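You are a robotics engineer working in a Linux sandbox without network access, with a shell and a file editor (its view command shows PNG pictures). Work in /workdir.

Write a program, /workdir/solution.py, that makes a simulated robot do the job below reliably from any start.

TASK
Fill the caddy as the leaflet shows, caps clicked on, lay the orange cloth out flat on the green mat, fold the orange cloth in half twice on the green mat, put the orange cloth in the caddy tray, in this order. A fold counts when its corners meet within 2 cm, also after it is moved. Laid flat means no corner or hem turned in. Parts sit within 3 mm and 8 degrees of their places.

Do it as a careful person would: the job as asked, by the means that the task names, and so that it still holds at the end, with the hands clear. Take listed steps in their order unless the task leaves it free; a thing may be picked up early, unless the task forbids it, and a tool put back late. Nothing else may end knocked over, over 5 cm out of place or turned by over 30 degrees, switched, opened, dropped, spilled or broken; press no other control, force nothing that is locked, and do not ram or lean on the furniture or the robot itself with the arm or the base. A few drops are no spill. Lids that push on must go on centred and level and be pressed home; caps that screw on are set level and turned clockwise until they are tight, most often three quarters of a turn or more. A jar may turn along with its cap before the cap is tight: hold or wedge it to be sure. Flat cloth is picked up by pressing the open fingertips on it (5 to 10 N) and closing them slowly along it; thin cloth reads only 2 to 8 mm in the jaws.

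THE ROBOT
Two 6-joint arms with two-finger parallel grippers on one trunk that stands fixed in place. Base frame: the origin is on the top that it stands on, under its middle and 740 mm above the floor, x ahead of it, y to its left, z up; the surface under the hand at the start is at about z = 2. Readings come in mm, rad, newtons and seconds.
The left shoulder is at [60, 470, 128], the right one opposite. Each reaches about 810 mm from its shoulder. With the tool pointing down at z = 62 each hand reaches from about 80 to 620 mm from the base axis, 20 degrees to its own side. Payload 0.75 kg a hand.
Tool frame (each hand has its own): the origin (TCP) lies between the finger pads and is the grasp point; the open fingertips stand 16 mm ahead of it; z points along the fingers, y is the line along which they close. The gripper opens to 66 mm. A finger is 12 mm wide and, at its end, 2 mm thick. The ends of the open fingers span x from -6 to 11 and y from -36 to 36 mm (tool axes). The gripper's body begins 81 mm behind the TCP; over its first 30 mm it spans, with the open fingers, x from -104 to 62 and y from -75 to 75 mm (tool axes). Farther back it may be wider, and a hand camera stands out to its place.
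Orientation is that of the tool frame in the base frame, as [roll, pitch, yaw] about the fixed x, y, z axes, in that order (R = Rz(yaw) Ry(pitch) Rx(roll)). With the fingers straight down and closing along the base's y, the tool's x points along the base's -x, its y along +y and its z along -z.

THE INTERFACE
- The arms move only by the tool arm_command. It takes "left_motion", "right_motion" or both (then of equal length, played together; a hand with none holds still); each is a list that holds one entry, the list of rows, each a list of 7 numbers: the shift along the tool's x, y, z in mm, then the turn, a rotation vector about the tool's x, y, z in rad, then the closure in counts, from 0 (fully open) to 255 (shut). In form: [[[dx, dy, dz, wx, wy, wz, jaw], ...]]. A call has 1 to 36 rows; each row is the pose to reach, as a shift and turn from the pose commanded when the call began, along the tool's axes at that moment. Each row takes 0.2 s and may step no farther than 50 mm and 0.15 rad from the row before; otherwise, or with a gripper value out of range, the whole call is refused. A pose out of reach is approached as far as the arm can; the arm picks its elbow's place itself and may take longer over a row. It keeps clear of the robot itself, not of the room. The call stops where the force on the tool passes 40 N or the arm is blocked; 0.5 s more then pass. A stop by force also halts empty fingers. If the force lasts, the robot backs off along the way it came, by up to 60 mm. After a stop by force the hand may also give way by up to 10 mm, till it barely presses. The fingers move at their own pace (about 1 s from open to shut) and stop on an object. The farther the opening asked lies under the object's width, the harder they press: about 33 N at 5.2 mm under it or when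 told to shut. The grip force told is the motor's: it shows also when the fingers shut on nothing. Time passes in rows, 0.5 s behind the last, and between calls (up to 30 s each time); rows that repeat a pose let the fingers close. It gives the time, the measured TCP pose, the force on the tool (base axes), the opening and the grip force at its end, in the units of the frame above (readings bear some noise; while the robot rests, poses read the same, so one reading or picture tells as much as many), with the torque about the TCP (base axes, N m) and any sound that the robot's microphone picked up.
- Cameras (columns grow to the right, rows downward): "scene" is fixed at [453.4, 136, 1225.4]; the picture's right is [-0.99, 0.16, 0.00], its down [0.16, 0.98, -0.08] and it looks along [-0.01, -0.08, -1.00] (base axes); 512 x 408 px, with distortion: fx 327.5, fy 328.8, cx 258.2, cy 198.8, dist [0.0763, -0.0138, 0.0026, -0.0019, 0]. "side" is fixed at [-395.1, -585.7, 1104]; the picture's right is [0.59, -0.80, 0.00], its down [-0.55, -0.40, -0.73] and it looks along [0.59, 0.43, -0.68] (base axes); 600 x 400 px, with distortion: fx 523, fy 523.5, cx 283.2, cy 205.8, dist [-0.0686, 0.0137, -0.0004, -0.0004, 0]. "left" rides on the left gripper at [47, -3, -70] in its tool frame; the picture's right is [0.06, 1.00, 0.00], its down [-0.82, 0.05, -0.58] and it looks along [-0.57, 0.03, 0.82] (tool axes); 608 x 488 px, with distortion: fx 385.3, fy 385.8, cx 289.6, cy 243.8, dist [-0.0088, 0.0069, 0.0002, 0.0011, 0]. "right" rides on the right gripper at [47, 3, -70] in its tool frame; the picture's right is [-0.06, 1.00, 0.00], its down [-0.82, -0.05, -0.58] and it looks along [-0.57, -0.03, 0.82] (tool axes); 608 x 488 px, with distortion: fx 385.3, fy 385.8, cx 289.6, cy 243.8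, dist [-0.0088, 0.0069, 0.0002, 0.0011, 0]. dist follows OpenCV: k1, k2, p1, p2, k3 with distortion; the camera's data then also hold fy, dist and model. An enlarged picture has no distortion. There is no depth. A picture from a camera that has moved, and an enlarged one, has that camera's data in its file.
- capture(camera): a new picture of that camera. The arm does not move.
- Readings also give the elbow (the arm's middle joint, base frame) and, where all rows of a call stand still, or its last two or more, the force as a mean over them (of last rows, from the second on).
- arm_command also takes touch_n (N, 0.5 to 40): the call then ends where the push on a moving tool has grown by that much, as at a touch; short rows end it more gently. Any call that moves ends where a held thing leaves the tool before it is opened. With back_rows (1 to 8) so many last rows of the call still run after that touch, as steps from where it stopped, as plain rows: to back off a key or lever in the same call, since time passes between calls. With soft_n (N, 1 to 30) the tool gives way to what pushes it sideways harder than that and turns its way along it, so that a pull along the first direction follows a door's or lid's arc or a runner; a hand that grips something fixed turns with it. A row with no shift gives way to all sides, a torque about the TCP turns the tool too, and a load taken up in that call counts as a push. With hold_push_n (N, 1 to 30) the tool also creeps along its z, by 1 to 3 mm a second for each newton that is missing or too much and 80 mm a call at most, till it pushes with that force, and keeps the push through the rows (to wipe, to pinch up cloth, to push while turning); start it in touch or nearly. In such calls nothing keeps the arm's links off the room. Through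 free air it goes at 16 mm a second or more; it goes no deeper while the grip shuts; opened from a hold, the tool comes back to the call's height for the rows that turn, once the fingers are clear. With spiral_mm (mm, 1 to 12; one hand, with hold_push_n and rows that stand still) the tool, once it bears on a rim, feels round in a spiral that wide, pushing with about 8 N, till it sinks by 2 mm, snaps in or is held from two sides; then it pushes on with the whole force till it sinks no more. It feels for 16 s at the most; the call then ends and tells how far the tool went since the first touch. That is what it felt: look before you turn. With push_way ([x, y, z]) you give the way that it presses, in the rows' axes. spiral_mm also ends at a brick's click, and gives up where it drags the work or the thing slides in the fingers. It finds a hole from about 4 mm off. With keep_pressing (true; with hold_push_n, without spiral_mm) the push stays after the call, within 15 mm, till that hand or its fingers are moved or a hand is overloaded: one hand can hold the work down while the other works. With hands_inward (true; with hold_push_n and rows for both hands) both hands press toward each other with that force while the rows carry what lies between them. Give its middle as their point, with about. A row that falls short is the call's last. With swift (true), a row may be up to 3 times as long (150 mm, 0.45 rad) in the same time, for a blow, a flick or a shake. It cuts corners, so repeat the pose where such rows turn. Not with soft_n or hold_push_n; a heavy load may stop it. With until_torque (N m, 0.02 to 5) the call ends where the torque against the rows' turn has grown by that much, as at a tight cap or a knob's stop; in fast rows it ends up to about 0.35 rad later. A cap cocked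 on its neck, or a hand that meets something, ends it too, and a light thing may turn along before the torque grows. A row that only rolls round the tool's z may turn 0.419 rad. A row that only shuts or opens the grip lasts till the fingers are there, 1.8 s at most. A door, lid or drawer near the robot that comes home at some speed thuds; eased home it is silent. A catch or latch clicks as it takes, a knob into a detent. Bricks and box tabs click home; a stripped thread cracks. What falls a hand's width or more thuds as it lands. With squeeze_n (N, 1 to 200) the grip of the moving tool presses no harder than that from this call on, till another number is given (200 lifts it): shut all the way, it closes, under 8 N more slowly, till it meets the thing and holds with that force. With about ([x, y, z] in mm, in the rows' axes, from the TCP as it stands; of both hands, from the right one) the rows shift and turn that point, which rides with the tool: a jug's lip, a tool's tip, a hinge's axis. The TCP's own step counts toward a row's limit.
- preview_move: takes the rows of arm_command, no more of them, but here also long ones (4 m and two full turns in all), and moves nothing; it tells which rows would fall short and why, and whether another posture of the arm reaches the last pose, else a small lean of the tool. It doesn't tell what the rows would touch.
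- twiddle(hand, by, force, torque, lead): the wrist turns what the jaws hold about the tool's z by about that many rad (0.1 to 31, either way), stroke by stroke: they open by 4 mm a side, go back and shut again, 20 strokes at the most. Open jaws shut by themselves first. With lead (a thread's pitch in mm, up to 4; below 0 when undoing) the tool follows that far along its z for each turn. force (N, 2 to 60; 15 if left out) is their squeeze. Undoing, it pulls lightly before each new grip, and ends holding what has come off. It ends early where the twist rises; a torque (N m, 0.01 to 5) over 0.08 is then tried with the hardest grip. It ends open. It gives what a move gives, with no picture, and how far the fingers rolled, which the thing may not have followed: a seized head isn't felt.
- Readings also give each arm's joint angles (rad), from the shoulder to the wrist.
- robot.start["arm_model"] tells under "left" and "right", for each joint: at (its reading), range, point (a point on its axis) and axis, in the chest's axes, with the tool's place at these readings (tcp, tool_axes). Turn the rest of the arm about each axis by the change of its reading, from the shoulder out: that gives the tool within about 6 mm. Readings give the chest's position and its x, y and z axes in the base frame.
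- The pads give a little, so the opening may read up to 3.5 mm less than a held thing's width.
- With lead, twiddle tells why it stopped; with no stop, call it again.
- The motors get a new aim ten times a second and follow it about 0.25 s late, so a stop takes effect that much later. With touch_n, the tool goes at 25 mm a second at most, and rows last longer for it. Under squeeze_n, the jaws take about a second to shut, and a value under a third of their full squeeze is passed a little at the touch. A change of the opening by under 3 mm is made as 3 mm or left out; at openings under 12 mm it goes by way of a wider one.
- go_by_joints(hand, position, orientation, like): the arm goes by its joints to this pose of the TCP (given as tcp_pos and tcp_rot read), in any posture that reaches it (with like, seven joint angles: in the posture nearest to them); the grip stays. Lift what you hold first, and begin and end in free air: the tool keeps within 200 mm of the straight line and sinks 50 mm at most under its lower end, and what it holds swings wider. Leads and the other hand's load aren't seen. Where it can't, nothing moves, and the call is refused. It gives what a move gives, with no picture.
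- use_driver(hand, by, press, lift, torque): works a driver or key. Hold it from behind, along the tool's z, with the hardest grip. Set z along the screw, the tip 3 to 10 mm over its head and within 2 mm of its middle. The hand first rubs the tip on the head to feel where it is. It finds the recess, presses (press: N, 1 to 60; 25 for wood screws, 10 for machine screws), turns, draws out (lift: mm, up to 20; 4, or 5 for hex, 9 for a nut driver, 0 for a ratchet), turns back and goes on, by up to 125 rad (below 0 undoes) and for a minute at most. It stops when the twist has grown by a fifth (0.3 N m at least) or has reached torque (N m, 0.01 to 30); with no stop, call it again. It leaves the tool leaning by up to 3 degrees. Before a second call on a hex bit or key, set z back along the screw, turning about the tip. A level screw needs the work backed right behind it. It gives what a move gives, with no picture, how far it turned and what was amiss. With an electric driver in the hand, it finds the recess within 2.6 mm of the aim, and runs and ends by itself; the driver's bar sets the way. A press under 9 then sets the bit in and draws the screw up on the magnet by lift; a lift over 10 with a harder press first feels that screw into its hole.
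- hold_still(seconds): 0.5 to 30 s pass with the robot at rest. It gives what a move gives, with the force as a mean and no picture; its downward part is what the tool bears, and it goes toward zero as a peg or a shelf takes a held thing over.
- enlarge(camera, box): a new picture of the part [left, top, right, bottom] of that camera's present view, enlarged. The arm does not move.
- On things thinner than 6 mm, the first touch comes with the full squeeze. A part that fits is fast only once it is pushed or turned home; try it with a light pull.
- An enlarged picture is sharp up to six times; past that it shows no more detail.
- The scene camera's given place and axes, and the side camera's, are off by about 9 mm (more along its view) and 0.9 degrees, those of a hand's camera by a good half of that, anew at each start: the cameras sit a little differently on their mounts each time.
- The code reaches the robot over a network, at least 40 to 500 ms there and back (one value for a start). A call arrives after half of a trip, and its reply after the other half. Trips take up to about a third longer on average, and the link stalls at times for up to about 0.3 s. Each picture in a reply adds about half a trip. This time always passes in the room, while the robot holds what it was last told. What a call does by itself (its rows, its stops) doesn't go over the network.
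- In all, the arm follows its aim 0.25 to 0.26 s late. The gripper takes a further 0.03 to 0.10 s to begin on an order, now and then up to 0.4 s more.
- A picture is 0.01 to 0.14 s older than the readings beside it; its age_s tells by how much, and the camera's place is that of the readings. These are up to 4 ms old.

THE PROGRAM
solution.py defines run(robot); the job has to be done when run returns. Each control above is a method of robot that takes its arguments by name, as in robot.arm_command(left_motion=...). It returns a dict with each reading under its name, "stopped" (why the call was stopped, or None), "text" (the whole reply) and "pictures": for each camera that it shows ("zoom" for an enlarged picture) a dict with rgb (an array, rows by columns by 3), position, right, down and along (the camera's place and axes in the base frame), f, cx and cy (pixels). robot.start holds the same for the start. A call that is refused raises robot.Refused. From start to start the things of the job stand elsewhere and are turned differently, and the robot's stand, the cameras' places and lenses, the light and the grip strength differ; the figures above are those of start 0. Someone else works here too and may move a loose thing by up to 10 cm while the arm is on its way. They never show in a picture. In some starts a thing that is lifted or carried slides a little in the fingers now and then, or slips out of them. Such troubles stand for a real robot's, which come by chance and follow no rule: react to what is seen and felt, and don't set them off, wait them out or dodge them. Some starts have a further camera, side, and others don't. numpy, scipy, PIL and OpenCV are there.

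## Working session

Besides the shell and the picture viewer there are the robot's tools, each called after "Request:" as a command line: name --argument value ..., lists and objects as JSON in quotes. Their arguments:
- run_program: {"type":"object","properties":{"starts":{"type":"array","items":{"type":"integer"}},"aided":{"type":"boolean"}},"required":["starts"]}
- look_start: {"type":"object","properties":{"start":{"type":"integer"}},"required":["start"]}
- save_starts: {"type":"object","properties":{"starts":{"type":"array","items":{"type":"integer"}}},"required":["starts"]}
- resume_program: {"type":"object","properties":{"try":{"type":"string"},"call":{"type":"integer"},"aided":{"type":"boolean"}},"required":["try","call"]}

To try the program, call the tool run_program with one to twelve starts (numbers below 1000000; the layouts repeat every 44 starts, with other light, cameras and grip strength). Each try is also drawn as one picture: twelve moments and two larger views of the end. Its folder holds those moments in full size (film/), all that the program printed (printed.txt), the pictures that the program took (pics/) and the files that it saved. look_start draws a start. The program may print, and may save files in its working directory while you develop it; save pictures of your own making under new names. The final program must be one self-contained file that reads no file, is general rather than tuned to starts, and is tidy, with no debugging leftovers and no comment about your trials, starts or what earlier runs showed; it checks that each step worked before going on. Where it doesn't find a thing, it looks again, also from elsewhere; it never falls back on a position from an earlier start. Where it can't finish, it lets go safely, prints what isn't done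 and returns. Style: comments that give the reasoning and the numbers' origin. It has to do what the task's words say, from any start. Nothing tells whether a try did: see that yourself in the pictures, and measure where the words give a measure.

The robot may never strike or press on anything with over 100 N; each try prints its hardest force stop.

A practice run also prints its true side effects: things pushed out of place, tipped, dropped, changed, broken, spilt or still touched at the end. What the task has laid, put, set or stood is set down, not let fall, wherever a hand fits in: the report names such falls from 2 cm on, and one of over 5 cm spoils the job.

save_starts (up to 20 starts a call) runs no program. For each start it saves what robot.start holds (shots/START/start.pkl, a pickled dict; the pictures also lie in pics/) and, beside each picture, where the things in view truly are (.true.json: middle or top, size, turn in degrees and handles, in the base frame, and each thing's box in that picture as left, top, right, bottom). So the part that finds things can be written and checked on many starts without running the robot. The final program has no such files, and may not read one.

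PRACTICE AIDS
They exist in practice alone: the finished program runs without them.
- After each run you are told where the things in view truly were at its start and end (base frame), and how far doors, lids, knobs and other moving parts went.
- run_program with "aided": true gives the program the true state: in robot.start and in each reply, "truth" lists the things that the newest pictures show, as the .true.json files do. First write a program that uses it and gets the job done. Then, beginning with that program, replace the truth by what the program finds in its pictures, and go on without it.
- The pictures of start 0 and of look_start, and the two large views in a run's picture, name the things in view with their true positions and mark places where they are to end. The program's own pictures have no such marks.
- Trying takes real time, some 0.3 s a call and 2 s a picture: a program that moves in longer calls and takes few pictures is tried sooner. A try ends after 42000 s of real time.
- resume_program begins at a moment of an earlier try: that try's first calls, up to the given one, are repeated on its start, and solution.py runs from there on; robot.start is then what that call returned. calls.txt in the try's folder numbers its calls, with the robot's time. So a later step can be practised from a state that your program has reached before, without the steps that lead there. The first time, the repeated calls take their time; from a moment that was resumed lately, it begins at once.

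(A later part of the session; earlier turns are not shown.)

```bash
cd /workdir && python3 kl.py 064 49,59,60,61,62,64,65,68 'lifted|before|slid|clamped|over|open .|stroke .|off .' | cut -c1-190 | head -120; diff <(sed -n '/def take_corners/,/def check_folded/p' src_v12/g_fold.py) <(sed -n '/def take_corners/,/def check_folded/p' src/g_fold.py)
```

```text
49 
  #38 square 0.180 sides [ 81. 160.  72. 131.] flaws [2.1 1.2 4.  1.5] off [  62. -310.] [66.1, 66.1] [[360,-382,1],[414,-468,1],[367,-423,32],[433,-292,1]] 0.253.0
  #105 square 0.960 sides [274. 268. 260. 270.] flaws [0.5 0.5 4.  1.4] off [-43.  -9.] [65.8, 65.8] [[166,-183,1],[426,-215,4],[455,57,3],[182,88,5]] 0.979.0
  #121 square 0.973 sides [275. 273. 269. 266.] flaws [0.7 1.9 1.1 1.1] off [-3. -8.] [66.1, 65.8] [[223,-201,4],[492,-193,3],[476,81,3],[200,67,4]] 0.988.0
  #138 square 0.975 sides [273. 270. 269. 272.] flaws [0.5 1.5 1.3 0.9] off [-37.  -2.] [65.8, 66.1] [[177,-190,1],[448,-198,3],[453,76,3],[177,83,5]] 0.997.0
  #154 square 0.982 sides [276. 275. 272. 269.] flaws [0.3 1.9 1.1 0.5] off [-2. -6.] [66.1, 66.1] [[219,-201,4],[491,-194,3],[481,81,3],[204,72,4]] 0.997.0 The cloth has to be laid out agai
  #184 square 0.899 sides [274. 243. 267. 247.] flaws [0.3 1.8 1.1 0.6] off [-1. -8.] [65.5, 65.5] [[226,-196,3],[491,-180,3],[481,67,3],[204,54,3]] 0.9115.0
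  #200 square 0.949 sides [273. 272. 263. 255.] flaws [0.6 1.1 1.1 0.4] off [ 2. -6.] [65.5, 65.5] [[226,-196,3],[489,-192,3],[482,80,3],[206,61,3]] 0.9612.0
  #218 square 0.990 sides [275. 269. 275. 273.] flaws [0.7 0.7 1.  0.2] off [-6. -8.] [65.8, 65.5] [[209,-203,4],[484,-196,3],[480,77,3],[203,74,4]] 0.998.0
  #245 lifted [[486.0, -19.0], [489.0, -158.0], [213.0, -146.0]] [244,-54,,77] [,273,-199,,302] [2.2, 66.1] [[214,-147,3],[485,-159,5],[488,-159,5],[212,-146,3]] 0.4587.0
  #252 before [247,-55,,81] [222,-82,,35] [2.2, 66.1] [[214,-144,3],[485,-159,5],[488,-159,5],[212,-143,3]] 0.4591.0
  #255 slid [247,-55,,82] [269,-83,,36] [2.2, 66.1] [[219,-144,3],[485,-159,5],[488,-159,5],[216,-136,3]] 0.4492.0
  #260 slid [247,-56,,83] [,256,-117,,,42] [2.2, 66.1] [[216,-154,25],[485,-159,5],[488,-159,5],[215,-153,24]] 0.4493.0
  #262 clamped [247,-56,,84] [,241,-116,,,21] [2.2, 1.7] [[220,-155,35],[483,-159,5],[486,-159,5],[217,-153,30]] 0.4593.0
  #270 over [[465.0, -36.0], [452.0, -130.0]] [463,-40,,22] [,451,-130,,,13] [2.8, 1.7] [[454,-158,44],[482,-160,7],[485,-159,5],[447,-163,43]] 0.2444.0
  #272 open [472,-38,,23] [,465,-138,,,16] [21.6, 35.8] [[482,-158,28],[482,-160,5],[485,-159,5],[479,-165,29]] 0.2529.0
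  #274 stroke [472,-14,,30] [,496,-155,,,22] [21.6, 35.8] [[493,-161,3],[483,-160,4],[485,-159,3],[487,-167,11]] 0.2621.0
  #276 off [470,,,1,,94] [,495,-152,,112] [21.6, 35.8] [[493,-161,3],[483,-160,4],[485,-159,3],[487,-167,11]] 0.2621.0
  #301 off [288,340,146] [,295,-398,,264] [30.0, 65.8] [[257,203,7],[254,205,7],[253,204,6],[247,215,9]] 0.2623.0 DONE
59 
  #38 square 0.202 sides [ 43. 166. 103. 191.] flaws [1.8 1.4 0.9 2.3] off [ -37. -295.] [66.0, 66.0] [[285,-355,3],[348,-451,1],[309,-414,29],[271,-256,1]] 0.2463.0
  #107 square 0.806 sides [202. 267. 249. 261.] flaws [0.3 1.1 1.6 1.7] off [-50.  -9.] [66.0, 65.9] [[186,-198,1],[438,-178,9],[399,90,3],[223,69,4]] 0.8326.0
  #131 square 0.948 sides [259. 269. 272. 264.] flaws [1.1 1.1 0.6 0.9] off [ 41. -10.] [66.0, 65.7] [[267,-197,3],[540,-198,4],[520,73,3],[258,71,3]] 0.9516.0
  #149 square 0.971 sides [269. 267. 270. 273.] flaws [1.6 1.1 0.7 0.9] off [-2. -3.] [66.0, 66.0] [[218,-190,3],[490,-197,3],[492,74,3],[221,86,3]] 0.989.0
  #165 square 0.973 sides [269. 270. 272. 270.] flaws [0.9 1.  0.7 0.8] off [ 0. -3.] [65.9, 65.9] [[222,-191,3],[496,-195,4],[492,79,3],[220,82,3]] 0.9910.0
  #191 lifted [[498.0, -18.0], [496.0, -160.0], [221.0, -138.0]] [254,-52,,74] [,279,-196,,304] [1.6, 65.8] [[223,-140,4],[493,-158,3],[496,-154,3],[221,-140,3]] 0.4484.0
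  #194 before [255,-53,,77] [231,-74,,35] [1.6, 65.8] [[223,-137,4],[493,-158,3],[496,-154,3],[221,-138,3]] 0.4487.0
  #196 slid [255,-53,,78] [276,-73,,34] [1.6, 65.8] [[229,-131,4],[493,-158,3],[496,-154,3],[225,-132,3]] 0.4387.0
  #199 slid [256,-53,,78] [,263,-107,,,42] [1.6, 65.8] [[228,-145,8],[493,-158,3],[496,-154,3],[225,-141,7]] 0.4488.0
  #201 clamped [254,-54,,79] [,247,-108,,,23] [1.6, 1.9] [[225,-144,12],[492,-158,3],[495,-154,3],[226,-141,13]] 0.4489.0
  #209 over [[477.0, -35.0], [462.0, -132.0]] [470,-43,,23] [,460,-124,,,17] [1.6, 2.0] [[473,-160,34],[490,-157,7],[489,-155,3],[472,-161,27]] 0.2534.0
  #211 open [497,-24,,23] [,486,-145,,,17] [21.7, 36.0] [[492,-174,3],[490,-158,4],[489,-155,3],[479,-179,3]] 0.2820.0
  #213 stroke [496,,-1,,24] [,513,-159,,,18] [21.7, 36.0] [[492,-174,3],[490,-158,3],[489,-155,3],[479,-179,3]] 0.2820.0
  #215 off [495,,13,,87] [,513,-161,,108] [21.7, 36.0] [[492,-174,3],[490,-158,3],[489,-155,3],[479,-179,3]] 0.2820.0 The cloth has to be laid out again: the layers of the cloth do not lie o
  #228 square 0.259 sides [119. 151. 138. 131.] flaws [0.8 3.1 0.6 0.5] off [ 80. -38.] [66.0, 66.0] [[492,-174,3],[490,-158,3],[489,-155,3],[479,-179,3]] 0.2820.0
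  #244 square 0.260 sides [121. 150. 131. 132.] flaws [0.9 3.4 0.8 0.7] off [ 78. -40.] [66.0, 65.6] [[483,-179,8],[488,-159,3],[489,-155,3],[462,-183,3]] 0.2829.0
  #279 square 0.724 sides [236. 237. 199. 264.] flaws [2.3 3.7 0.7 0.7] off [-16. -60.] [65.8, 66.0] [[443,47,8],[213,-17,3],[271,-279,1],[387,-201,12]] 0.7326.0 NOTDONE 1
60 
  #38 square 0.194 sides [ 69. 164.  74. 156.] flaws [1.9 5.1 5.1 8.9] off [   1. -338.] [65.9, 65.9] [[318,-389,1],[343,-497,1],[295,-420,37],[412,-312,1]] 0.2350.0
  #102 square 0.787 sides [252. 216. 275. 218.] flaws [0.4 2.9 0.7 1.5] off [-18.  43.] [65.9, 65.9] [[191,-118,1],[441,-79,3],[469,124,4],[222,64,3]] 0.828.0
  #164 square 0.945 sides [273. 258. 261. 272.] flaws [0.9 0.8 3.1 1.5] off [-43.  -7.] [65.7, 65.9] [[438,-212,3],[464,49,3],[191,93,2],[172,-177,1]] 0.9512.0
  #180 square 0.981 sides [272. 272. 275. 269.] flaws [0.5 0.7 0.7 1.1] off [-1.  2.] [65.9, 65.9] [[495,-195,3],[493,80,3],[218,86,3],[218,-184,3]] 1.08.0
  #206 lifted [[500.0, -13.0], [504.0, -153.0], [223.0, -145.0]] [253,-52,,74] [,281,-195,,300] [1.9, 65.7] [[502,-154,3],[499,-152,3],[222,-146,3],[228,-145,5]] 0.4685.0
  #212 before [255,-53,,78] [233,-78,,37] [1.9, 65.7] [[502,-154,3],[499,-152,3],[222,-144,3],[228,-143,5]] 0.4588.0
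  #216 slid [255,-53,,79] [279,-79,,36] [1.9, 65.7] [[502,-154,3],[499,-152,3],[224,-139,3],[231,-141,4]] 0.4489.0
  #221 slid [256,-54,,79] [,266,-112,,,42] [1.9, 65.7] [[502,-154,3],[499,-152,3],[224,-150,16],[231,-150,15]] 0.4590.0
  #223 clamped [256,-54,,80] [,251,-109,,,25] [1.9, 2.5] [[502,-154,3],[499,-152,3],[231,-152,26],[236,-153,26]] 0.4590.0
  #229 before [256,-54,,81] [234,-79,,35] [1.9, 65.9] [[502,-154,3],[498,-152,3],[222,-139,3],[228,-141,5]] 0.4592.0
  #233 slid [256,-54,,82] [281,-79,,34] [1.9, 65.7] [[502,-154,3],[498,-152,3],[222,-137,3],[230,-138,5]] 0.4492.0
  #238 slid [256,-54,,82] [,268,-113,,,42] [1.9, 65.9] [[502,-154,3],[498,-152,3],[226,-148,26],[230,-147,25]] 0.4593.0
  #240 clamped [257,-54,,83] [,251,-111,,,25] [1.9, 1.9] [[500,-154,3],[497,-153,3],[228,-146,36],[233,-146,35]] 0.4493.0
  #248 over [[479.0, -31.0], [467.0, -123.0]] [478,-33,,20] [,469,-119,,,15] [2.1, 1.9] [[499,-155,3],[494,-154,3],[467,-152,41],[473,-153,35]] 0.2541.0
  #250 open [484,-35,,26] [,485,-122,,,16] [22.1, 35.7] [[498,-155,3],[494,-154,3],[493,-160,9],[496,-157,7]] 0.2615.0
  #252 stroke [483,-13,,31] [,514,-139,,,19] [22.1, 35.7] [[498,-155,3],[494,-154,3],[492,-160,9],[496,-157,7]] 0.2615.0
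  #254 off [482,,,3,,93] [,515,-137,,105] [22.1, 35.7] [[498,-155,3],[494,-154,3],[492,-160,9],[496,-157,7]] 0.2615.0
  #280 off [306,338,146] [,293,-398,,264] [30.0, 65.7] [[258,204,5],[257,208,5],[251,218,10],[256,208,9]] 0.2618.0 DONE
61 
  #38 square 0.179 sides [ 82. 145.  57. 150.] flaws [1.  3.7 6.9 4.5] off [ -53. -319.] [66.0, 66.0] [[282,-397,1],[371,-450,1],[299,-439,25],[310,-292,2]] 0.258.0
  #107 square 0.946 sides [274. 264. 261. 268.] flaws [0.7 1.1 3.4 1.1] off [-39. -10.] [66.0, 65.9] [[173,-181,1],[435,-217,3],[466,51,8],[193,88,1]] 0.9610.0
  #123 square 0.961 sides [275. 272. 267. 264.] flaws [0.6 1.1 0.5 0.7] off [-0. -6.] [66.0, 66.0] [[224,-194,3],[494,-199,3],[487,77,7],[211,73,3]] 0.989.0
  #137 square 0.978 sides [275. 272. 272. 273.] flaws [0.5 0.7 0.3 0.7] off [-8. -5.] [65.5, 66.0] [[211,-196,4],[485,-199,3],[484,76,7],[208,80,3]] 0.998.0
  #163 lifted [[496.0, -17.0], [494.0, -158.0], [219.0, -143.0]] [249,-52,,78] [,279,-198,,298] [1.8, 65.7] [[217,-144,3],[489,-159,4],[492,-156,3],[216,-133,3]] 0.4687.0
  #167 before [251,-54,,84] [230,-78,,35] [1.8, 65.7] [[217,-142,3],[489,-159,4],[492,-156,3],[216,-131,3]] 0.4590.0
  #169 slid [251,-54,,84] [276,-79,,36] [1.8, 65.7] [[222,-140,3],[489,-159,4],[492,-156,3],[223,-124,3]] 0.4591.0
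  #171 slid [251,-54,,84] [,264,-112,,,42] [1.8, 65.7] [[224,-156,17],[489,-159,4],[492,-156,3],[233,-139,3]] 0.4591.0
  #173 clamped [250,-55,,85] [,247,-114,,,26] [1.8, 2.1] [[235,-161,38],[484,-159,4],[488,-156,3],[241,-137,8]] 0.4390.0 The cloth has to be laid out again: a move was stopped: stopped in ro
  #187 square 0.261 sides [115. 154. 135. 132.] flaws [3.1 0.8 0.9 1. ] off [ 83. -37.] [65.9, 66.0] [[497,-175,7],[487,-157,3],[487,-156,3],[473,-164,29]] 0.2729.0
  #249 square 0.800 sides [259. 258. 258. 204.] flaws [1.2 2.2 1.3 2.5] off [-33.  12.] [65.8, 66.0] [[448,94,3],[194,27,2],[179,-149,1],[430,-168,19]] 0.8128.0 NOTDONE 1
62 
  #38 square 0.175 sides [ 74. 144.  66. 139.] flaws [ 2.   1.5 19.5  4.1] off [ -50. -351.] [66.0, 66.0] [[286,-427,1],[373,-474,1],[304,-475,8],[326,-336,3]] 0.1966.0
  #70 square 0.579 sides [223. 250. 132. 191.] flaws [2.  1.  5.8 1.1] off [  2. -22.] [66.0, 66.0] [[318,-191,3],[430,-221,3],[395,30,3],[216,-17,3]] 0.5933.0
  #124 square 0.324 sides [101. 323.  33. 278.] flaws [3.1 0.7 1.7 4.4] off [ 28. -24.] [65.5, 66.0] [[308,-155,11],[398,-245,17],[387,-23,3],[439,77,8]] 0.3433.0
  #186 square 0.937 sides [263. 262. 261. 264.] flaws [0.7 0.9 1.7 1.3] off [-42.  -3.] [66.0, 66.0] [[172,-174,1],[430,-206,11],[458,60,3],[189,88,1]] 0.9513.0
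  #201 square 0.966 sides [269. 272. 266. 260.] flaws [0.3 1.3 0.9 1.6] off [0. 1.] [66.0, 65.5] [[223,-186,5],[491,-194,4],[486,83,3],[212,73,3]] 0.9813.0
  #216 square 0.978 sides [273. 269. 272. 269.] flaws [0.6 1.5 0.6 1.7] off [-6.  2.] [66.0, 65.8] [[213,-193,4],[486,-192,5],[485,82,3],[209,83,3]] 0.9811.0
  #243 lifted [[484.0, -28.0], [490.0, -157.0], [215.0, -129.0]] [253,-55,,82] [,275,-198,,298] [1.6, 65.8] [[213,-131,7],[482,-159,6],[490,-148,4],[217,-132,6]] 0.4389.0
  #248 before [254,-57,,84] [223,-66,,36] [1.6, 65.8] [[214,-128,7],[482,-159,6],[490,-148,4],[218,-128,5]] 0.4290.0
  #253 slid [258,-56,,85] [272,-66,,35] [1.6, 65.8] [[243,-90,7],[482,-159,5],[490,-148,4],[238,-103,11]] 0.3990.0
  #258 slid [258,-56,,86] [258,-99,,41] [1.6, 65.8] [[240,-99,12],[482,-159,5],[490,-148,4],[244,-106,18]] 0.3991.0
  #260 clamped [258,-56,,86] [,246,-100,,,24] [1.6, 0.0] [[240,-99,12],[482,-159,5],[490,-148,4],[241,-109,16]] 0.3991.0
  #266 before [257,-56,,86] [225,-64,,39] [1.6, 65.7] [[239,-98,11],[482,-159,5],[490,-148,4],[240,-109,15]] 0.3991.0
  #271 slid [258,-56,,87] [273,-66,,34] [1.6, 65.7] [[253,-84,6],[482,-159,5],[490,-148,4],[250,-97,15]] 0.3893.0
  #276 slid [258,-56,,87] [,258,-100,,,42] [1.6, 65.7] [[252,-94,17],[482,-159,5],[490,-148,4],[249,-107,16]] 0.3892.0
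  #278 clamped [258,-56,,87] [,246,-104,,,22] [1.6, 0.0] [[252,-94,17],[482,-159,5],[490,-148,4],[249,-107,16]] 0.3892.0 The cloth has to be laid out again: the fingers did not get both corn
  #297 square 0.203 sides [ 91. 156.  69. 163.] flaws [5.6 3.5 6.  4.8] off [-64.  60.] [65.7, 65.7] [[368,17,3],[237,-17,3],[265,-8,4],[326,3,30]] 0.2353.0 NOTDONE 1
64 
  #38 square 0.187 sides [ 71. 169.  67. 162.] flaws [1.1 6.7 4.9 3.3] off [   4. -341.] [66.0, 66.0] [[313,-419,1],[351,-497,6],[292,-446,31],[404,-311,1]] 0.2164.0
  #114 square 0.929 sides [270. 253. 248. 271.] flaws [2.9 0.4 9.3 0.6] off [-44.  -7.] [66.0, 66.0] [[182,85,6],[186,-161,23],[430,-213,3],[448,46,13]] 0.9423.0
  #130 square 0.972 sides [273. 272. 261. 255.] flaws [0.9 1.2 4.4 0.6] off [-2.  2.] [66.0, 66.0] [[209,77,9],[234,-175,23],[493,-192,3],[481,80,11]] 0.9723.0
  #152 square 0.909 sides [271. 266. 253. 259.] flaws [0.8 0.9 2.7 0.7] off [-7. -5.] [65.3, 66.0] [[204,53,9],[219,-196,18],[474,-196,3],[475,73,11]] 0.9118.0
  #169 square 0.960 sides [274. 270. 269. 256.] flaws [0.8 0.4 1.7 0.6] off [18. -3.] [65.7, 66.0] [[229,65,9],[241,-195,18],[509,-192,3],[501,79,11]] 0.9718.0
  #187 square 0.966 sides [270. 262. 266. 268.] flaws [1.2 0.6 1.9 0.6] off [-2. -4.] [65.7, 65.7] [[219,78,7],[217,-191,17],[487,-198,3],[490,70,11]] 0.9817.0
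  #203 square 0.972 sides [271. 268. 270. 262.] flaws [0.9 0.9 1.8 0.5] off [ 3. -3.] [65.7, 66.0] [[218,75,7],[225,-192,17],[496,-196,3],[488,77,11]] 0.9917.0
  #229 lifted [[491.0, -15.0], [492.0, -155.0], [217.0, -127.0]] [258,-51,,79] [,281,-197,,301] [1.7, 65.7] [[215,-128,3],[224,-130,11],[490,-158,3],[487,-153,3]] 0.4383.0
  #234 before [258,-52,,82] [227,-61,,36] [1.7, 65.7] [[215,-125,3],[224,-128,11],[490,-158,3],[487,-153,3]] 0.4387.0
  #236 slid [262,-51,,82] [274,-60,,35] [1.7, 65.7] [[245,-78,4],[260,-82,13],[485,-157,3],[482,-153,3]] 0.3994.0
  #238 slid [262,-51,,84] [262,-95,,41] [1.7, 65.7] [[242,-91,6],[256,-86,14],[485,-157,3],[482,-153,3]] 0.3987.0
  #240 clamped [261,-52,,84] [245,-97,,21] [1.7, 0.0] [[242,-91,6],[256,-86,14],[485,-157,3],[482,-153,3]] 0.3988.0
  #247 before [262,-52,,85] [230,-62,,36] [1.7, 65.7] [[242,-90,6],[256,-86,14],[485,-157,3],[482,-153,3]] 0.3990.0
  #250 slid [262,-52,,86] [274,-63,,35] [1.7, 65.7] [[242,-84,6],[253,-97,22],[485,-157,3],[482,-153,3]] 0.3990.0
  #252 slid [262,-52,,86] [263,-96,,41] [1.7, 65.7] [[245,-113,9],[251,-101,23],[485,-157,3],[482,-153,3]] 0.491.0
  #254 clamped [262,-52,,86] [245,-99,,20] [1.7, 0.0] [[235,-100,7],[248,-97,20],[485,-157,3],[482,-153,3]] 0.491.0 The cloth has to be laid out again: the fingers did not get both corners s
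  #273 square 0.225 sides [118. 132.  88. 173.] flaws [1.  1.4 3.5 1.4] off [-61.  64.] [66.0, 66.0] [[377,25,10],[350,46,17],[296,-66,3],[279,-73,3]] 0.2448.0 NOTDONE 1
65 
  #38 square 0.179 sides [ 58. 176.  42. 169.] flaws [2.9 3.5 0.9 6.4] off [  10. -340.] [65.9, 65.9] [[334,-426,1],[410,-485,1],[343,-457,20],[360,-326,1]] 0.2150.0
  #104 square 0.965 sides [272. 265. 261. 273.] flaws [0.4 0.6 3.2 1. ] off [-39.  -9.] [65.9, 65.7] [[463,54,3],[437,-214,3],[171,-185,1],[189,88,1]] 0.989.0
  #120 square 0.980 sides [272. 269. 272. 271.] flaws [1.2 0.6 0.7 0.9] off [-3. -4.] [65.9, 65.7] [[484,77,3],[492,-195,3],[219,-196,3],[208,77,3]] 0.9810.0
  #148 lifted [[490.0, -18.0], [490.0, -159.0], [222.0, -128.0]] [254,-50,,80] [,275,-199,,306] [1.9, 65.7] [[488,-156,3],[489,-158,4],[221,-129,3],[218,-125,3]] 0.4388.0
  #151 before [254,-49,,79] [235,-63,,36] [1.9, 65.7] [[488,-156,3],[489,-158,4],[221,-129,3],[218,-125,3]] 0.4389.0
  #153 slid [254,-49,,79] [279,-64,,35] [1.9, 65.7] [[488,-156,3],[488,-158,4],[229,-120,3],[227,-117,3]] 0.4389.0
  #156 slid [254,-49,,80] [266,-98,,40] [1.9, 65.7] [[488,-156,3],[488,-158,4],[231,-141,3],[237,-139,3]] 0.4389.0
  #158 clamped [253,-49,,79] [249,-98,,24] [1.9, 2.1] [[487,-156,3],[488,-158,4],[247,-151,29],[243,-148,23]] 0.4389.0
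  #166 over [[469.0, -35.0], [457.0, -129.0]] [462,-43,,22] [,455,-122,,,14] [1.9, 2.1] [[483,-157,3],[484,-159,4],[460,-166,29],[458,-164,26]] 0.2630.0
  #168 open [491,-25,,24] [,477,-143,,,15] [21.8, 35.9] [[483,-157,3],[485,-159,4],[472,-182,3],[467,-186,3]] 0.2817.0
  #170 stroke [489,,,0,,19] [,507,-161,,,17] [21.8, 35.9] [[483,-157,3],[485,-159,4],[472,-182,3],[467,-186,3]] 0.2817.0
  #172 off [488,,13,,94] [,508,-159,,107] [21.8, 35.9] [[483,-157,3],[485,-159,4],[472,-182,3],[467,-186,3]] 0.2817.0 The cloth has to be laid out again: the layers of the cloth do not lie o
  #185 square 0.262 sides [118. 160. 128. 135.] flaws [1.2 1.2 1.1 0.6] off [ 75. -40.] [65.9, 65.9] [[483,-157,3],[485,-159,4],[472,-182,3],[467,-186,3]] 0.2817.0
  #251 square 0.849 sides [228. 265. 243. 270.] flaws [0.6 1.6 5.3 3.2] off [-46.  -9.] [65.9, 65.9] [[162,-177,1],[185,55,14],[429,68,3],[424,-198,3]] 0.8620.0 NOTDONE 1
68 
  #38 square 0.151 sides [ 61. 132.  68. 151.] flaws [6.6 1.7 1.6 1.9] off [   2. -331.] [65.9, 65.9] [[324,-409,1],[399,-462,1],[343,-459,32],[388,-303,9]] 0.253.0
15,16c15,16
<         for depth in (28, 38):
<             rig.move({right: [finger(-25, 10, 25), finger(-8, 58, 9)]}, speed=110)
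---
>         for _ in range(2):
>             rig.move({right: [finger(-25, 10, 25), finger(-8, 64, 9)]}, speed=110)
19,20c19,21
<             # The finger goes in where the edge is high, well past the lower layer's hem, and then makes for the corners.
<             for pose in (finger(depth, 58, 7), finger(depth, 30, 7)):
---
>             # The finger goes in where the edge is high, well past the lower layer's hem.  It draws
>             # back as it makes for the corners: cloth that is pushed buckles, and cloth that is drawn doesn't.
>             for pose in (finger(38, 64, 7), finger(26, 30, 13)):
24c25
<             place = at_height(corner + depth * along + 28 * inward, 21)
---
>             place = at_height(corner + 27 * along + 28 * inward, 22)
27c28
<             if right.width > TWO_LAYERS or (depth == 38 and holds(right)):
---
>             if HELD < right.width < SMOOTH_LAYERS:
29c30
<             self.shift_and_grip({right: (finger(depth, 30, 14), 0)})
---
>             self.shift_and_grip({right: (finger(26, 30, 14), 0)})
31c32
<         raise Setback("the fingers missed the corners")
---
>         raise Setback("the fingers did not get both corners smoothly")
38c39
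<         fold_start, fold_axes = at_height(tip_of(left) - 18 * inward + 22 * along, 70), left.pose[1]
---
>         fold_start, fold_axes = at_height(tip_of(left) - 18 * inward + 25 * along, 77), left.pose[1]
48,50c49,51
<         # Turning over draws the lower half 7 mm nearer, and carrying later draws the upper one back by 10 mm.
<         fold_end = at_height(far_fold - 13 * along - 17 * inward, 20)
<         corner_end = at_height(far_corner - (held @ along + 2) * along + (held @ inward - 2) * inward, 15)
---
>         # The upper half slides some 12 mm on as it is let go.  It is left 5 mm long, since carrying draws it back by 8 mm.
>         fold_end = at_height(far_fold - 21 * along - 17 * inward, 20)
>         corner_end = at_height(far_corner - (held @ along + 8) * along + (held @ inward - 2) * inward, 15)
```

```bash
cd /workdir && for s in 43 49 60 68 62; do grep '^K ' runs/064_start$s/out.txt | tail -1 | cut -c1-60; done; cat f8.py f16.py; python3 f16.py 2>&1 | head -70
```

```text
K #358 t=507 w=3005 |smooth | [65.9, 65.7] |[[214, -190, 3],
K #307 t=453 w=2950 |out 89 | [66.1, 65.8] |[[257, 203, 7], 
K #286 t=416 w=3472 |out 84 | [65.9, 65.7] |[[258, 204, 5], 
K #393 t=601 w=4248 |trail c2:6/0.96| [65.9, 65.9] |[[316, 9
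K #297 t=485 w=3917 |trail c1:94/0.03| [65.7, 65.7] |[[368, 
# f8.py RUNS : fold-2 stages, top corners relative to L1 (along, inward, z)
import sys,glob,re,numpy as np
fmt=lambda v:''.join('%4.0f'%x for x in v)
for r in sys.argv[1:]:
  for f in sorted(glob.glob(f'runs/{r}_start*/out.txt')):
    order=None; row=''
    for l in open(f):
        m=re.match(r'K #(\d+) .*?\|(.*?)\| (\[.*?\]) \|(\[\[.*\]\]) (\S+) (\S+)',l)
        if not m: continue
        C=np.array(eval(m[4]),float); tag=m[2].split()[0]; W=eval(m[3])
        if tag=='flat': order=[np.argmax(C@w) for w in([1,1,0],[1,-1,0],[-1,-1,0],[-1,1,0])]; row=''; st=0
        if order is None: continue
        K=C[order]; tips=[np.array([float(x) for x in re.findall(r'-?\d+',t)]) for t in re.findall(r'\[[-\d,]+\]',m[2])[-2:]]
        if tag=='clamped': row+=' w%.1f'%W[1]; st=1
        if st and tag in('over','open','off'): row+=f' |{tag}'+(' w%.1f'%W[1] if tag=='over' else '')+' R'+fmt((tips[1]-K[0]*[1,1,0]))+' L3'+fmt(K[2]-K[0]*[1,1,0])+' L4'+fmt(K[3]-K[0]*[1,1,0])
        if st and tag=='off': i=row.index(' |'); print(f[5:-8].replace('_start',':').ljust(7),row[:i].ljust(15),row[i:]); st=0; row=''
import pickle,numpy as np,sys
A=pickle.load(open('f12.pkl','rb')); f=lambda v:''.join('%4.0f'%x for x in v)
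print('id | left tip - L4 | right tip - L4 (first slid) | L3-L4 before | L4 move slid1 | L4 move slid2, z | w')
for a in A:
    if a['id']<'062': continue
    ev=[e for e in a['ev'] if e[0] in('before','slid','clamped')][:4]
    if len(ev)<4 or ev[3][0]!='clamped': continue
    b,s1,s2,c=ev; P=b[2][3]*[1,1,0]
    print(a['id'][1:].ljust(6),f(s1[4][0]-P),'|',f(s1[4][1]-P),'|',f(b[2][2]-b[2][3]),'|',f(s1[2][3]-P),'|',f(s2[2][3]-P),'|',f(c[2][3]-P),c[3][1],'!!' if s2[2][3][2]<12 else '')
id | left tip - L4 | right tip - L4 (first slid) | L3-L4 before | L4 move slid1 | L4 move slid2, z | w
62:44    32  99  70 |   48  59  34 |    6  -2   3 |    2  -3  10 |    4  -6  17 |    4  -9  31 1.6 
62:44    31  91  72 |   50  55  35 |    1  -4  -1 |    8   8   9 |   17   0   4 |   19   2   4 1.8 !!
62:45    30  95  71 |   47  58  35 |    0  -1   1 |    1   7   3 |    7  -8  12 |    4  -4  31 1.7 
62:45    37  90  75 |   47  62  36 |    0   2   1 |    1   3   3 |    6 -10  12 |    6 -11  28 1.7 
62:48    38  92  75 |   50  58  36 |    7   1   1 |    1   1   3 |    3  -7  18 |    3 -10  31 1.6 
62:53    32  92  73 |   46  59  35 |    1   1   1 |    2   7   3 |    6  -2  20 |    5  -1  33 2.0 
62:56    34  89  71 |   48  54  37 |    0  -2   0 |    0   2   4 |    4  -9  20 |    8  -7  35 2.0 
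62:58    35  95  73 |   49  58  35 |    3  -1   1 |    4   5   3 |   18   3   3 |   15  20   3 2.7 !!
62:58    15  85  75 |   43  43  35 |  -20  24   0 |   22   5   3 |   32 -10  10 |   32 -10   8 2.4 !!
62:63    32  95  74 |   49  60  35 |    7   1   4 |    1   5   3 |    5  -8  19 |    3  -7  33 1.9 
62:71    37  94  75 |   50  59  34 |    6   0   9 |    1   2   3 |    8  -4  20 |   11  -2  33 2.0 
62:77    36  87  72 |   59  47  34 |    6 -11   0 |    7   3   3 |   11  -8  22 |    6  -6  36 1.9 
62:79    33  93  71 |   45  58  34 |    5   1   1 |    0  -1   3 |    3  -8  18 |    3  -8  32 1.8 
62:85    33  90  75 |   49  55  37 |    2  -2   0 |    2  -1   9 |    5 -10  20 |    6 -10  36 2.0 
63:43    28  94  77 |   48  59  35 |    1   1   1 |    2   8   3 |    7  -8  17 |    7 -10  30 1.7 
63:49    31  91  75 |   48  54  36 |    2  -2   0 |    2   2   3 |    7  -8  18 |   11  -8  35 1.7 
63:50    36  95  74 |   48  61  35 |    6   1   1 |    1  -1   3 |    5  -9  20 |    5  -9  32 1.9 
63:51    37 102  73 |   48  60  36 |   -1  29   5 |    1  -1  12 |    4   0  24 |    1   0  30 2.0 
63:52    30  93  71 |   47  55  34 |   -1  -3   1 |    2   3   8 |    5  -9  16 |   10 -12  32 1.7 
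63:52    33 101  73 |   46  60  35 |   -3   4   3 |    0  -1   8 |    4  -5  18 |    5  -7  34 2.0 
63:55    34  89  79 |   49  56  36 |    4   3   2 |    0   1   3 |    7  -8  19 |    4  -3  34 1.9 
63:57    35  95  70 |   52  56  35 |    4  -3   0 |    1   1   4 |    8  -5  13 |   12 -10  29 1.7 
63:59    32  93  76 |   44  58  35 |    6   2   3 |    0   2   5 |    5  -4  22 |    3  -1  34 1.8 
63:60    28 100  70 |   46  61  34 |   -3   5   1 |    4   5   3 |   21  -4   3 |   19  -2  12 8.4 !!
63:61    34  91  73 |   46  56  36 |   -5  -1   0 |    2   5   3 |   11   1   5 |    0   5   3 1.6 !!
63:61    32  93  71 |   51  57  33 |    3   1   1 |    5  10   3 |   16   5   4 |   38   6   3 3.2 !!
63:77    35  89  77 |   48  53  35 |    1  -2   0 |    0   2   3 |    5  -6  21 |    4  -6  32 1.9 
```

```bash
cd /workdir && python3 f8.py 062 063 064 | cut -c1-200; python3 f3.py 063 064 | cut -c1-200 | head -40
```

```text
062:44   w1.6 w1.6 w1.6  |over w1.8 R -30  25  14 L3 -29   5  57 L4 -30   2  62 |open R -16  17  12 L3  -3  -5  41 L4  -4  -4  48 |off R  32  -4  99 L3  19 -16   3 L4  22 -15   5
062:44   w1.8            |over w1.8 R -17  35  17 L3 -17   1  45 L4 -45  18  22 |open R   1  20  12 L3  17  -8  19 L4 -30  -3  21 |off R  31  -6  96 L3  33 -23   7 L4  22 -23   4
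062:45   w1.7 w1.7 w1.7  |over w1.7 R -33  32  16 L3 -29  20  60 L4 -34  10  64 |open R -17  32  12 L3  -4  12  46 L4  -4   9  48 |off R  27   5  97 L3  17  -4   3 L4  15  -8   5
062:45   w1.7 w1.7 w1.7  |over w1.7 R -37  32  15 L3 -36  15  68 L4 -40  -2  49 |open R -17  25  13 L3  -3  16  42 L4  -9  -2  32 |off R  28   6 104 L3  17   0   6 L4  -1  -8   7
062:48   w1.6 w1.6 w1.6  |over w1.6 R -34  31  14 L3 -33  21  62 L4 -36   8  67 |open R -22  24  12 L3 -11  17  45 L4 -15  13  53 |off R  29   5 105 L3  12  -1   4 L4  12  -8   6
062:53   w2.0            |over w2.0 R -21  35  13 L3 -17   4  40 L4 -22   3  40 |open R  -8  29  11 L3  11   1   3 L4   3  -3  16 |off R  20  11 103 L3  11   2   3 L4   3  -3   9
062:56   w2.0            |over w2.0 R -24  28  15 L3 -25   3  46 L4 -27   0  45 |open R  -8  14  12 L3   7  -8  27 L4   7 -10  31 |off R  27  -8 100 L3  30 -24   3 L4  32 -27   3
062:58   w2.7            |over w2.7 R -16  32  13 L3 -11   0  41 L4 -40  19   9 |open R  -3  22  15 L3  15  -3  28 L4 -32  -5  18 |off R  31   3 108 L3  29  -9   3 L4  23 -19  11
062:58   w2.4            |over w2.0 R -20  33  14 L3 -20  30  16 L4 -28  13   7 |open R  -5  26  12 L3 -16  29  18 L4 -19   7   6 |off R  25   4 101 L3  42  17  13 L4 -21   2   8
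062:63   w1.9            |over w1.9 R -13  34  14 L3  -9  -3  29 L4 -18  -2  44 |open R  -1  29  13 L3  13  -5   3 L4  15  -7  13 |off R  30   7 104 L3  13  -5   3 L4  15  -7   9
062:71   w2.0            |over w2.4 R -25  30  15 L3 -23   3  42 L4 -29   0  44 |open R  -8  18  12 L3   6  -4  27 L4 -10 -17  29 |off R  29   0 104 L3  16  -7   3 L4  10 -14   9
062:77   w1.9            |over w1.9 R -14  39  14 L3 -12   9  48 L4 -18  13  49 |open R   5  34  18 L3  18   0   3 L4  14   7  13 |off R  34  15 109 L3  18   0   3 L4  14   7  13
062:79   w1.8            |over w1.8 R -22  29  16 L3 -17  -3  41 L4 -25  -3  46 |open R   1  15  12 L3  15  -1   3 L4  16  -4  16 |off R  31  -5 101 L3  15  -1   3 L4  15  -6   8
062:85   w2.0            |over w2.0 R -15  33  17 L3 -13   8  45 L4 -14   4  46 |open R   1  25  12 L3  16   1  21 L4  14  -1  23 |off R  29   6 103 L3  20   0   3 L4  19  -3   3
063:43   w1.7 w1.7       |over w1.7 R -21  20  14 L3 -18   3  59 L4 -20  -5  58 |open R -11  14  16 L3   2   1  51 L4   2 -10  43 |off R  33   1 110 L3  39  -6   3 L4  35 -12   3
063:49   w1.7 w1.7       |over w1.7 R -35  32  13 L3 -34   8  50 L4 -35   3  45 |open R -21  26  20 L3  -5   1  38 L4  -7  -5  30 |off R  14  13 111 L3  14   0   3 L4   3  -7   6
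063:50   w1.9            |over w1.8 R -21  28  14 L3 -22   0  44 L4 -23  -3  49 |open R  -7  20  16 L3   6  -6  25 L4   7  -7  27 |off R  26   6 108 L3  11  -7  15 L4  10 -10  17
063:51   w2.0            |over w2.0 R -18  35  13 L3 -17  30  43 L4 -20   3  39 |open R  -9  34  15 L3   4  29  38 L4   8   4  25 |off R  17  17 112 L3  25  30   3 L4  15   5   7
063:52   w1.7 w1.7       |over w2.0 R -37  22  14 L3 -35  12  57 L4 -37   5  58 |open R -23  13  14 L3  -9  19  39 L4 -11  15  47 |off R  19   0 107 L3   8   2   3 L4   7  -5   3
063:52   w2.0            |over w2.0 R -27  22  12 L3 -24   2  48 L4 -26  -3  45 |open R -13  15  15 L3   3  -7  25 L4   1  -8  26 |off R  18   0 108 L3  11 -10   3 L4   4 -12  12
063:55   w1.9            |over w1.8 R -20  30  15 L3 -16  -6  32 L4 -25  -3  42 |open R  -7  19  14 L3   9  -2  22 L4   8  -5  23 |off R  23   6 108 L3  14  -4   3 L4  13  -6   8
063:57   w1.7 w1.7       |over w2.0 R -36  28  16 L3 -40   1  53 L4 -38  11  51 |open R -16  20  14 L3  -4  -3  27 L4  -2   8  25 |off R  26   2 102 L3   5  -6  12 L4   3   2  11
063:59   w1.8            |over w1.6 R -23  32  14 L3 -19   2  39 L4 -21   2  44 |open R -10  31  14 L3   6  14  29 L4   5   6  31 |off R  17  15 103 L3  15  10   3 L4  14   3   6
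063:60   w8.4            |over w7.6 R -29  24  16 L3 -24   0  50 L4 -44  -3  26 |open R -11  23  18 L3   2  -9   3 L4 -18 -16  19 |off R  20   9 109 L3   2  -9   3 L4 -18 -16  19
063:61   w1.6 w2.2       |over w2.3 R -32  30  17 L3 -35   8  60 L4 -51  23  13 |open R -13  22  14 L3   4 -13  31 L4 -44  11  19 |off R  27   3 103 L3  15 -18   3 L4  -3 -14  18
063:61   w3.2            |over w3.9 R -24  33  15 L3 -40   1  23 L4 -40   6  18 |open R -10  20  15 L3 -25  -8  22 L4 -32  -6  20 |off R  22   3 108 L3  20 -11   3 L4  21 -14   7
063:77   w1.9            |over w1.7 R -26  34  15 L3 -24   1  44 L4 -25   6  46 |open R -12  27  20 L3   7  -3   3 L4   7   0   7 |off R  19  11 113 L3   7  -3   3 L4   7   0   8
064:49   w1.7            |over w1.7 R -34  29  13 L3 -31   1  44 L4 -38  -4  43 |open R -20  21  16 L3  -3   1  28 L4  -6  -6  29 |off R  10   7 112 L3   8  -2   3 L4   2  -8  11
064:59   w1.9            |over w2.0 R -29  31  17 L3 -16  -5  34 L4 -17  -6  27 |open R  -3  10  17 L3   3 -19   3 L4 -10 -24   3 |off R  24  -6 108 L3   3 -19   3 L4 -10 -24   3
064:60   w2.5 w1.9       |over w1.9 R -25  35  15 L3 -21   1  35 L4 -27   2  41 |open R  -9  32  16 L3   2  -3   7 L4  -1  -6   9 |off R  21  17 105 L3   2  -3   7 L4  -2  -6   9
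063:43  F1 far 12 -13 near  0   1 M  39[ 13 -14  3| 39  -6  3| 35 -12  3] T  36[ 16  -6  5| 36   4  5| 30  -3  5]
063:49  F1 far -6  -1 near  1   0 M  14[  0   0  4| 14   0  3|  3  -7  6]
063:50  F1 far  4  -6 near  4   3 M  20[  6  -4  5| 11  -7 15| 10 -10 17] T   7[  2  -1 10|  1  -2 13|  2  -5 13]
063:51  F1 far-11   0 near -3  20 M  43[ -6   0  5| 25  30  3| 15   5  7]
063:52  F1 far -3   0 near  1  -1 M   9[  3   3  3|  8   2  3|  7  -5  3]
063:52  F1 far -3  -3 near -4   2 M  16[ -3  -2  3| 11 -10  3|  4 -12 12]
063:55  F1 far  5  -4 near  4   2 M  15[  6  -3  3| 14  -4  3| 13  -6  8] T   5[  3   1  5|  4   1  7|  2  -2  9]
063:57  F1 far  0   0 near  4  -1 M  10[  3   0  9|  5  -6 12|  3   2 11] T  17[  1   2 14|  1  -1 17|-13   7 11]
063:59  F1 far -2  -1 near  6   5 M  19[ -1   0  4| 15  10  3| 14   3  6] T  24[ -1   2  6| -1  23  8| -1  20 11]
063:60  F1 far -9  -3 near -3   4 M  29[ -8  -9  3|  2  -9  3|-18 -16 19] T  34[ -5 -10  6| -3  -4  6|-23 -19 21]
063:61  F1 far -8   0 near -7   0 M  24[  0  -1  5| 15 -18  3| -3 -14 18]
063:61  F1 far -4   0 near  1   2 M  26[ -1  -1  3| 20 -11  3| 21 -14  7]
063:77  F1 far -4   0 near  1   0 M   9[  0   1  3|  7  -3  3|  7   0  8] T   7[  1   2  6|  1   4  6| -2   5 10]
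064:49  F1 far -3  -1 near  1   1 M  12[ -2  -1  4|  8  -2  3|  2  -8 11] T  16[ -1   1  7|  0   4  7|-10  -8  9]
064:59  F1 far -3  -4 near  3  -1 M  26[  1  -3  3|  3 -19  3|-10 -24  3]
064:60  F1 far  3  -2 near  5   4 M  10[  4  -1  3|  2  -3  7| -2  -6  9] T  16[  4   2  5|  0  -1  9| -9  -8 10]
064:65  F1 far  0  -2 near  6   0 M  33[  2  -2  4|-11 -25  3|-16 -29  3]
064:68  F1 far -3 -17 near -3   2 M  26[ -5 -16  4|  5 -12  3|-14 -19 16] T  33[ -1 -15  7| -1 -11  8|-20 -25 17]Traceback (most recent call last):
  File "/workdir/f8.py", line 15, in <module>
    if st and tag in('over','open','off'): row+=f' |{tag}'+(' w%.1f'%W[1] if tag=='over' else '')+' R'+fmt((tips[1]-K[0]*[1,1,0]))+' L3'+fmt(K[2]-K[0]*[1,1,0])+' L4'+fmt(K[3]-K[0]*[1,1,0])
                                                                                                            ~~~~^^^
IndexError: list index out of range
```

```bash
cd /workdir && cat f12.py pc.py | head -50; python3 kl.py 064 all | fold -w 230 | head -50
```

```text
# f12.py RUNS : per fold attempt: truth at stages + saved outlines -> f12.pkl
import sys,glob,re,pickle,numpy as np
exec(open('solution.py').read().split('# ---- dev only')[0])
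def outline(d,n):
    o=pickle.load(open(f'{d}/o{n:03d}.pkl','rb')); cams=[]
    for c in o['cams']:
        cam=Camera.__new__(Camera); cam.__dict__.update(c); cams.append(cam)
    ol=Outline(cams,o['around']*[1,1,0]+[0,0,3]); ol.cameras=None; ol.inside=ol.inside.astype(np.float16); return dict(ol.__dict__)
A=[]
for r in sys.argv[1:]:
  for f in sorted(glob.glob(f'runs/{r}_start*/out.txt')):
    d=f[:-8]; cur=None
    for l in open(f):
        m=re.match(r'K #(\d+) .*?\|(.*?)\| (\[.*?\]) \|(\[\[.*\]\]) (\S+) (\S+)',l)
        if not m: continue
        n=int(m[1]); C=np.array(eval(m[4]),float); tag=m[2].split()[0]; W=eval(m[3])
        if tag=='flat':
            order=[np.argmax(C@w) for w in([1,1,0],[1,-1,0],[-1,-1,0],[-1,1,0])]; cur=dict(id=d[5:].replace('_start',':'),ev=[],ol=[]); A.append(cur)
        if cur is None: continue
        if tag in('square','setback'): cur['end']=m[2]; cur=None; continue
        tips=[np.array([float(x) for x in re.findall(r'-?\d+',t)]) for t in re.findall(r'\[[-\d,]+\]',m[2])[-2:]]
        cur['ev'].append((tag,n,C[order],W,tips,m[2]))
        if tag in('box','flat'): cur['ol'].append(outline(d,n))
pickle.dump(A,open('f12.pkl','wb')); print(len(A))
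# pc.py COLS W run:start:call,call... : the program's own pictures by log index -> v/a.png
import sys,glob,pickle,cv2,numpy as np
cols,W=int(sys.argv[1]),int(sys.argv[2]); ims=[]
for a in sys.argv[3:]:
    r,s,cs=a.split(':'); d=f'runs/{r}_start{s}'; log=pickle.load(open(d+'/log.pkl','rb'))
    caps=[i+1 for i,l in enumerate(log) if l['call'] in('capture','enlarge')]
    fs=[f for f in sorted(glob.glob(d+'/pics/*.png'),key=lambda f:int(f.split('/')[-1].split('_')[0])) if not f.split('/')[-1].startswith('000')]
    for c in cs.split(','):
        k=max(i for i,n in enumerate(caps) if n<=int(c)); im=cv2.imread(fs[k]); im=cv2.resize(im,(W,int(W*.8)),interpolation=cv2.INTER_AREA)
        cv2.putText(im,f'{s}:{caps[k]}',(4,16),0,.5,(255,255,255),1); ims.append(im)
while len(ims)%cols: ims.append(ims[0]*0)
cv2.imwrite('v/a.png',np.vstack([np.hstack(ims[i:i+cols]) for i in range(0,len(ims),cols)]))
43  #38[0.14/0.2] trailc1:2. far2.5/294Tc3:25.t324/265 !the cloth slipped out #76[0.44/0.46] trailc1:18. far2.5/274Tc3:41.t300/230 wipec0:2 apex0.6c0:2.t237/207 #145[0.82/0.85] SMOOTH #161[0.92/0.93] RUB3 #182[0.86/0.89] SMOOTH #1
99[0.92/0.94] SMOOTH #216[0.92/0.94] SMOOTH #232[0.94/0.95] SMOOTH #249[0.95/0.97] SMOOTH #265[0.96/0.97] SMOOTH #283[0.95/0.97] P(c2:12 c1:2).t247/240 #306[0.93/0.94] SMOOTH #324[0.95/0.97] SMOOTH #340[0.95/0.97] SMOOTH #358[0.95
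/0.97] SMOOTH NOTDONE 1
49  #38[0.18/0.2] trailc1:5. far1.4/291Tc3:12.t327/256 wipec0:9 apex0.6c0:6.t228/191 #105[0.96/0.97] SMOOTH #121[0.97/0.98] SMOOTH #138[0.97/0.99] SMOOTH #154[0.98/0.99] FLAT. !the pinch did not gather the clo The cloth has to be 
laid out again: the pinch did not gather the cloth evenly. #184[0.89/0.91] SMOOTH #200[0.94/0.96] SMOOTH #218[0.99/0.99] FLAT. box [281. 145.] fill 0.958 hidden 36 box [140. 142.] fill 0.948 hidden 0 box [146. 137.] fill 0.966 hid
den 0 OUT89 DONE
51  #38[0.15/0.18] trailc1:14. far7.2/198-c3:31 far3.1/224Tc3:7.t191/189 #74[0.45/0.46] trailc3:2. far3.9/261Tc1:4.t322/222 wipec2:4 apex0.8c2:0.t218/185 #147[0.57/0.61] trailc3:3. far4.9/312Tc1:28.t329/297 wipec2:2 apex0.5c2:1.t2
72/252 !the cloth slipped out #216[0.30/0.34] trailc1:56. far2.7/254-c3:23 far1.0/271Tc3:3.t316/224 wipec2:4 apex1.2c2:10.t214/180 #295[0.75/0.77] P(c2:4 c1:3) NOTDONE 1
52  #38[0.17/0.2] trailc1:2. far1.0/260Tc3:5.t266/221 #69[0.37/0.39] trailc3:4. far0.8/232-c1:4 far2.1/227Tc1:4. !a move was stopped: stopped in r #117[0.29/0.3] trailc3:27. far0.8/326Tc1:3.t333/287 wipec0:3 apex1.6c0:14.t227/202 
#183[0.93/0.94] SMOOTH #201[0.95/0.96] SMOOTH #219[0.97/0.98] SMOOTH #234[0.98/0.99] FLAT. !the pinch did not gather the clo The cloth has to be laid out again: the pinch did not gather the cloth evenly. #261[0.88/0.89] P(c2:0 c1:
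5).t251/247 #288[0.91/0.92] SMOOTH NOTDONE 1
59  #38[0.20/0.24] trailc1:2. far1.4/285Tc3:13.t309/233 wipec0:2 apex0.9c0:2.t243/218 #107[0.80/0.83] P(c2:3 c1:6).t261/246 #131[0.94/0.95] SMOOTH #149[0.97/0.98] SMOOTH #165[0.97/0.99] FLAT. box [280. 145.] fill 0.967 hidden 49 b
ox [139. 156.] fill 0.905 hidden 0 !the layers of the cloth do not l The cloth has to be laid out again: the layers of the cloth do not lie on each other. #228[0.25/0.28] trailc0:2. !a move was stopped: stopped in r #244[0.26/0.28
] trailc3:111. far0.7/250Tc0:2.t268/222 #279[0.72/0.73] P(c1:2 c2:3) NOTDONE 1
60  #38[0.19/0.23] trailc1:3. far2.8/282Sc3:23.t322/242 wipec0:3 apex0.4c0:2.t200/186 #102[0.78/0.8] trailc0:4. far0.8/340Tc2:6.t329/298 wipec3:4 apex1.7c3:2.t219/213 #164[0.94/0.95] SMOOTH #180[0.98/1.0] FLAT. box [283. 144.] fil
l 0.972 hidden 47 box [140. 140.] fill 0.959 hidden 0 box [143. 142.] fill 0.958 hidden 0 OUT84 DONE
61  #38[0.17/0.2] trailc1:3. far0.7/297Tc3:3.t334/260 wipec0:4 apex1.0c0:5.t229/215 #107[0.94/0.96] SMOOTH #123[0.96/0.98] SMOOTH #137[0.97/0.99] FLAT. box [282. 143.] fill 0.969 hidden 6 !a move was stopped: stopped in r The clot
h has to be laid out again: a move was stopped: stopped in row 1 (left hand): the  #187[0.26/0.27] trailc0:8. far0.9/306Tc1:2.t322/267 wipec2:5 apex0.3c2:2.t184/180 #249[0.80/0.81] trailc2:3 NOTDONE 1
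62  #38[0.17/0.19] trailc1:3. far6.0/245Tc3:50.t248/213 #70[0.57/0.59] trailc1:7. far1.4/257Tc3:12.t315/229 wipec0:55 apex2.7c2:76 !a hand has no room there #124[0.32/0.34] trailc1:15. far1.4/318Tc3:3.t325/282 wipec0:6 apex1.3c0:6
.t225/212 #186[0.93/0.95] SMOOTH #201[0.96/0.98] SMOOTH #216[0.97/0.98] FLAT. box [280. 144.] fill 0.957 hidden 9 !the fingers did not get both cor The cloth has to be laid out again: the fingers did not get both corners smoothly.
 #297[0.20/0.23] trailc1:94 NOTDONE 1
64  #38[0.18/0.21] trailc3:59. far0.7/285Tc0:9.t324/242 wipec3:24 apex4.5c1:29x.t199/188 #114[0.92/0.94] SMOOTH #130[0.97/0.97] RUB2 #152[0.90/0.91] SMOOTH #169[0.96/0.97] SMOOTH #187[0.96/0.98] SMOOTH #203[0.97/0.99] FLAT. box [2
82. 143.] fill 0.958 hidden 25 !the fingers did not get both cor The cloth has to be laid out again: the fingers did not get both corners smoothly. #273[0.22/0.24] trailc3:15 NOTDONE 1
65  #38[0.17/0.21] trailc1:3. far0.6/334Tc3:2.t320/290 wipec2:3 apex0.3c2:2.t229/217 #104[0.96/0.98] SMOOTH #120[0.98/0.98] FLAT. box [279. 147.] fill 0.953 hidden 39 box [138. 163.] fill 0.882 hidden 0 !the layers of the cloth do
 not l The cloth has to be laid out again: the layers of the cloth do not lie on each other. #185[0.26/0.28] trailc2:1. far4.5/306Tc1:28.t323/279 wipec0:5 apex1.0c0:2.t233/220 #251[0.84/0.86] SMOOTH NOTDONE 1
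68  #38[0.15/0.2] trailc1:28. far1.3/240-c3:13 far1.3/248Tc3:14.t328/212 wipec0:3 apex0.5c0:3.t225/208 #114[0.90/0.92] SMOOTH #130[0.96/0.96] SMOOTH #148[0.97/0.99] SMOOTH #164[0.98/0.99] FLAT. !the pinch did not gather the clo Th
e cloth has to be laid out again: the pinch did not gather the cloth evenly. #194[0.86/0.88] P(c0:3 c1:11).t248/234 #223[0.90/0.92] SMOOTH #239[0.98/0.98] SMOOTH #257[0.98/0.98] FLAT. box [283. 145.] fill 0.961 hidden 44 box [142.
 139.] fill 0.916 hidden 0 box [148. 144.] fill 0.930 hidden 0 !the layers of the cloth have sli The cloth has to be laid out again: the layers of the cloth have slid on each other. #369[0.26/0.27]. !the cloth lay out of the right
 h #393[0.25/0.27] trailc2:6 NOTDONE 1
98  NOTDONE 0
```

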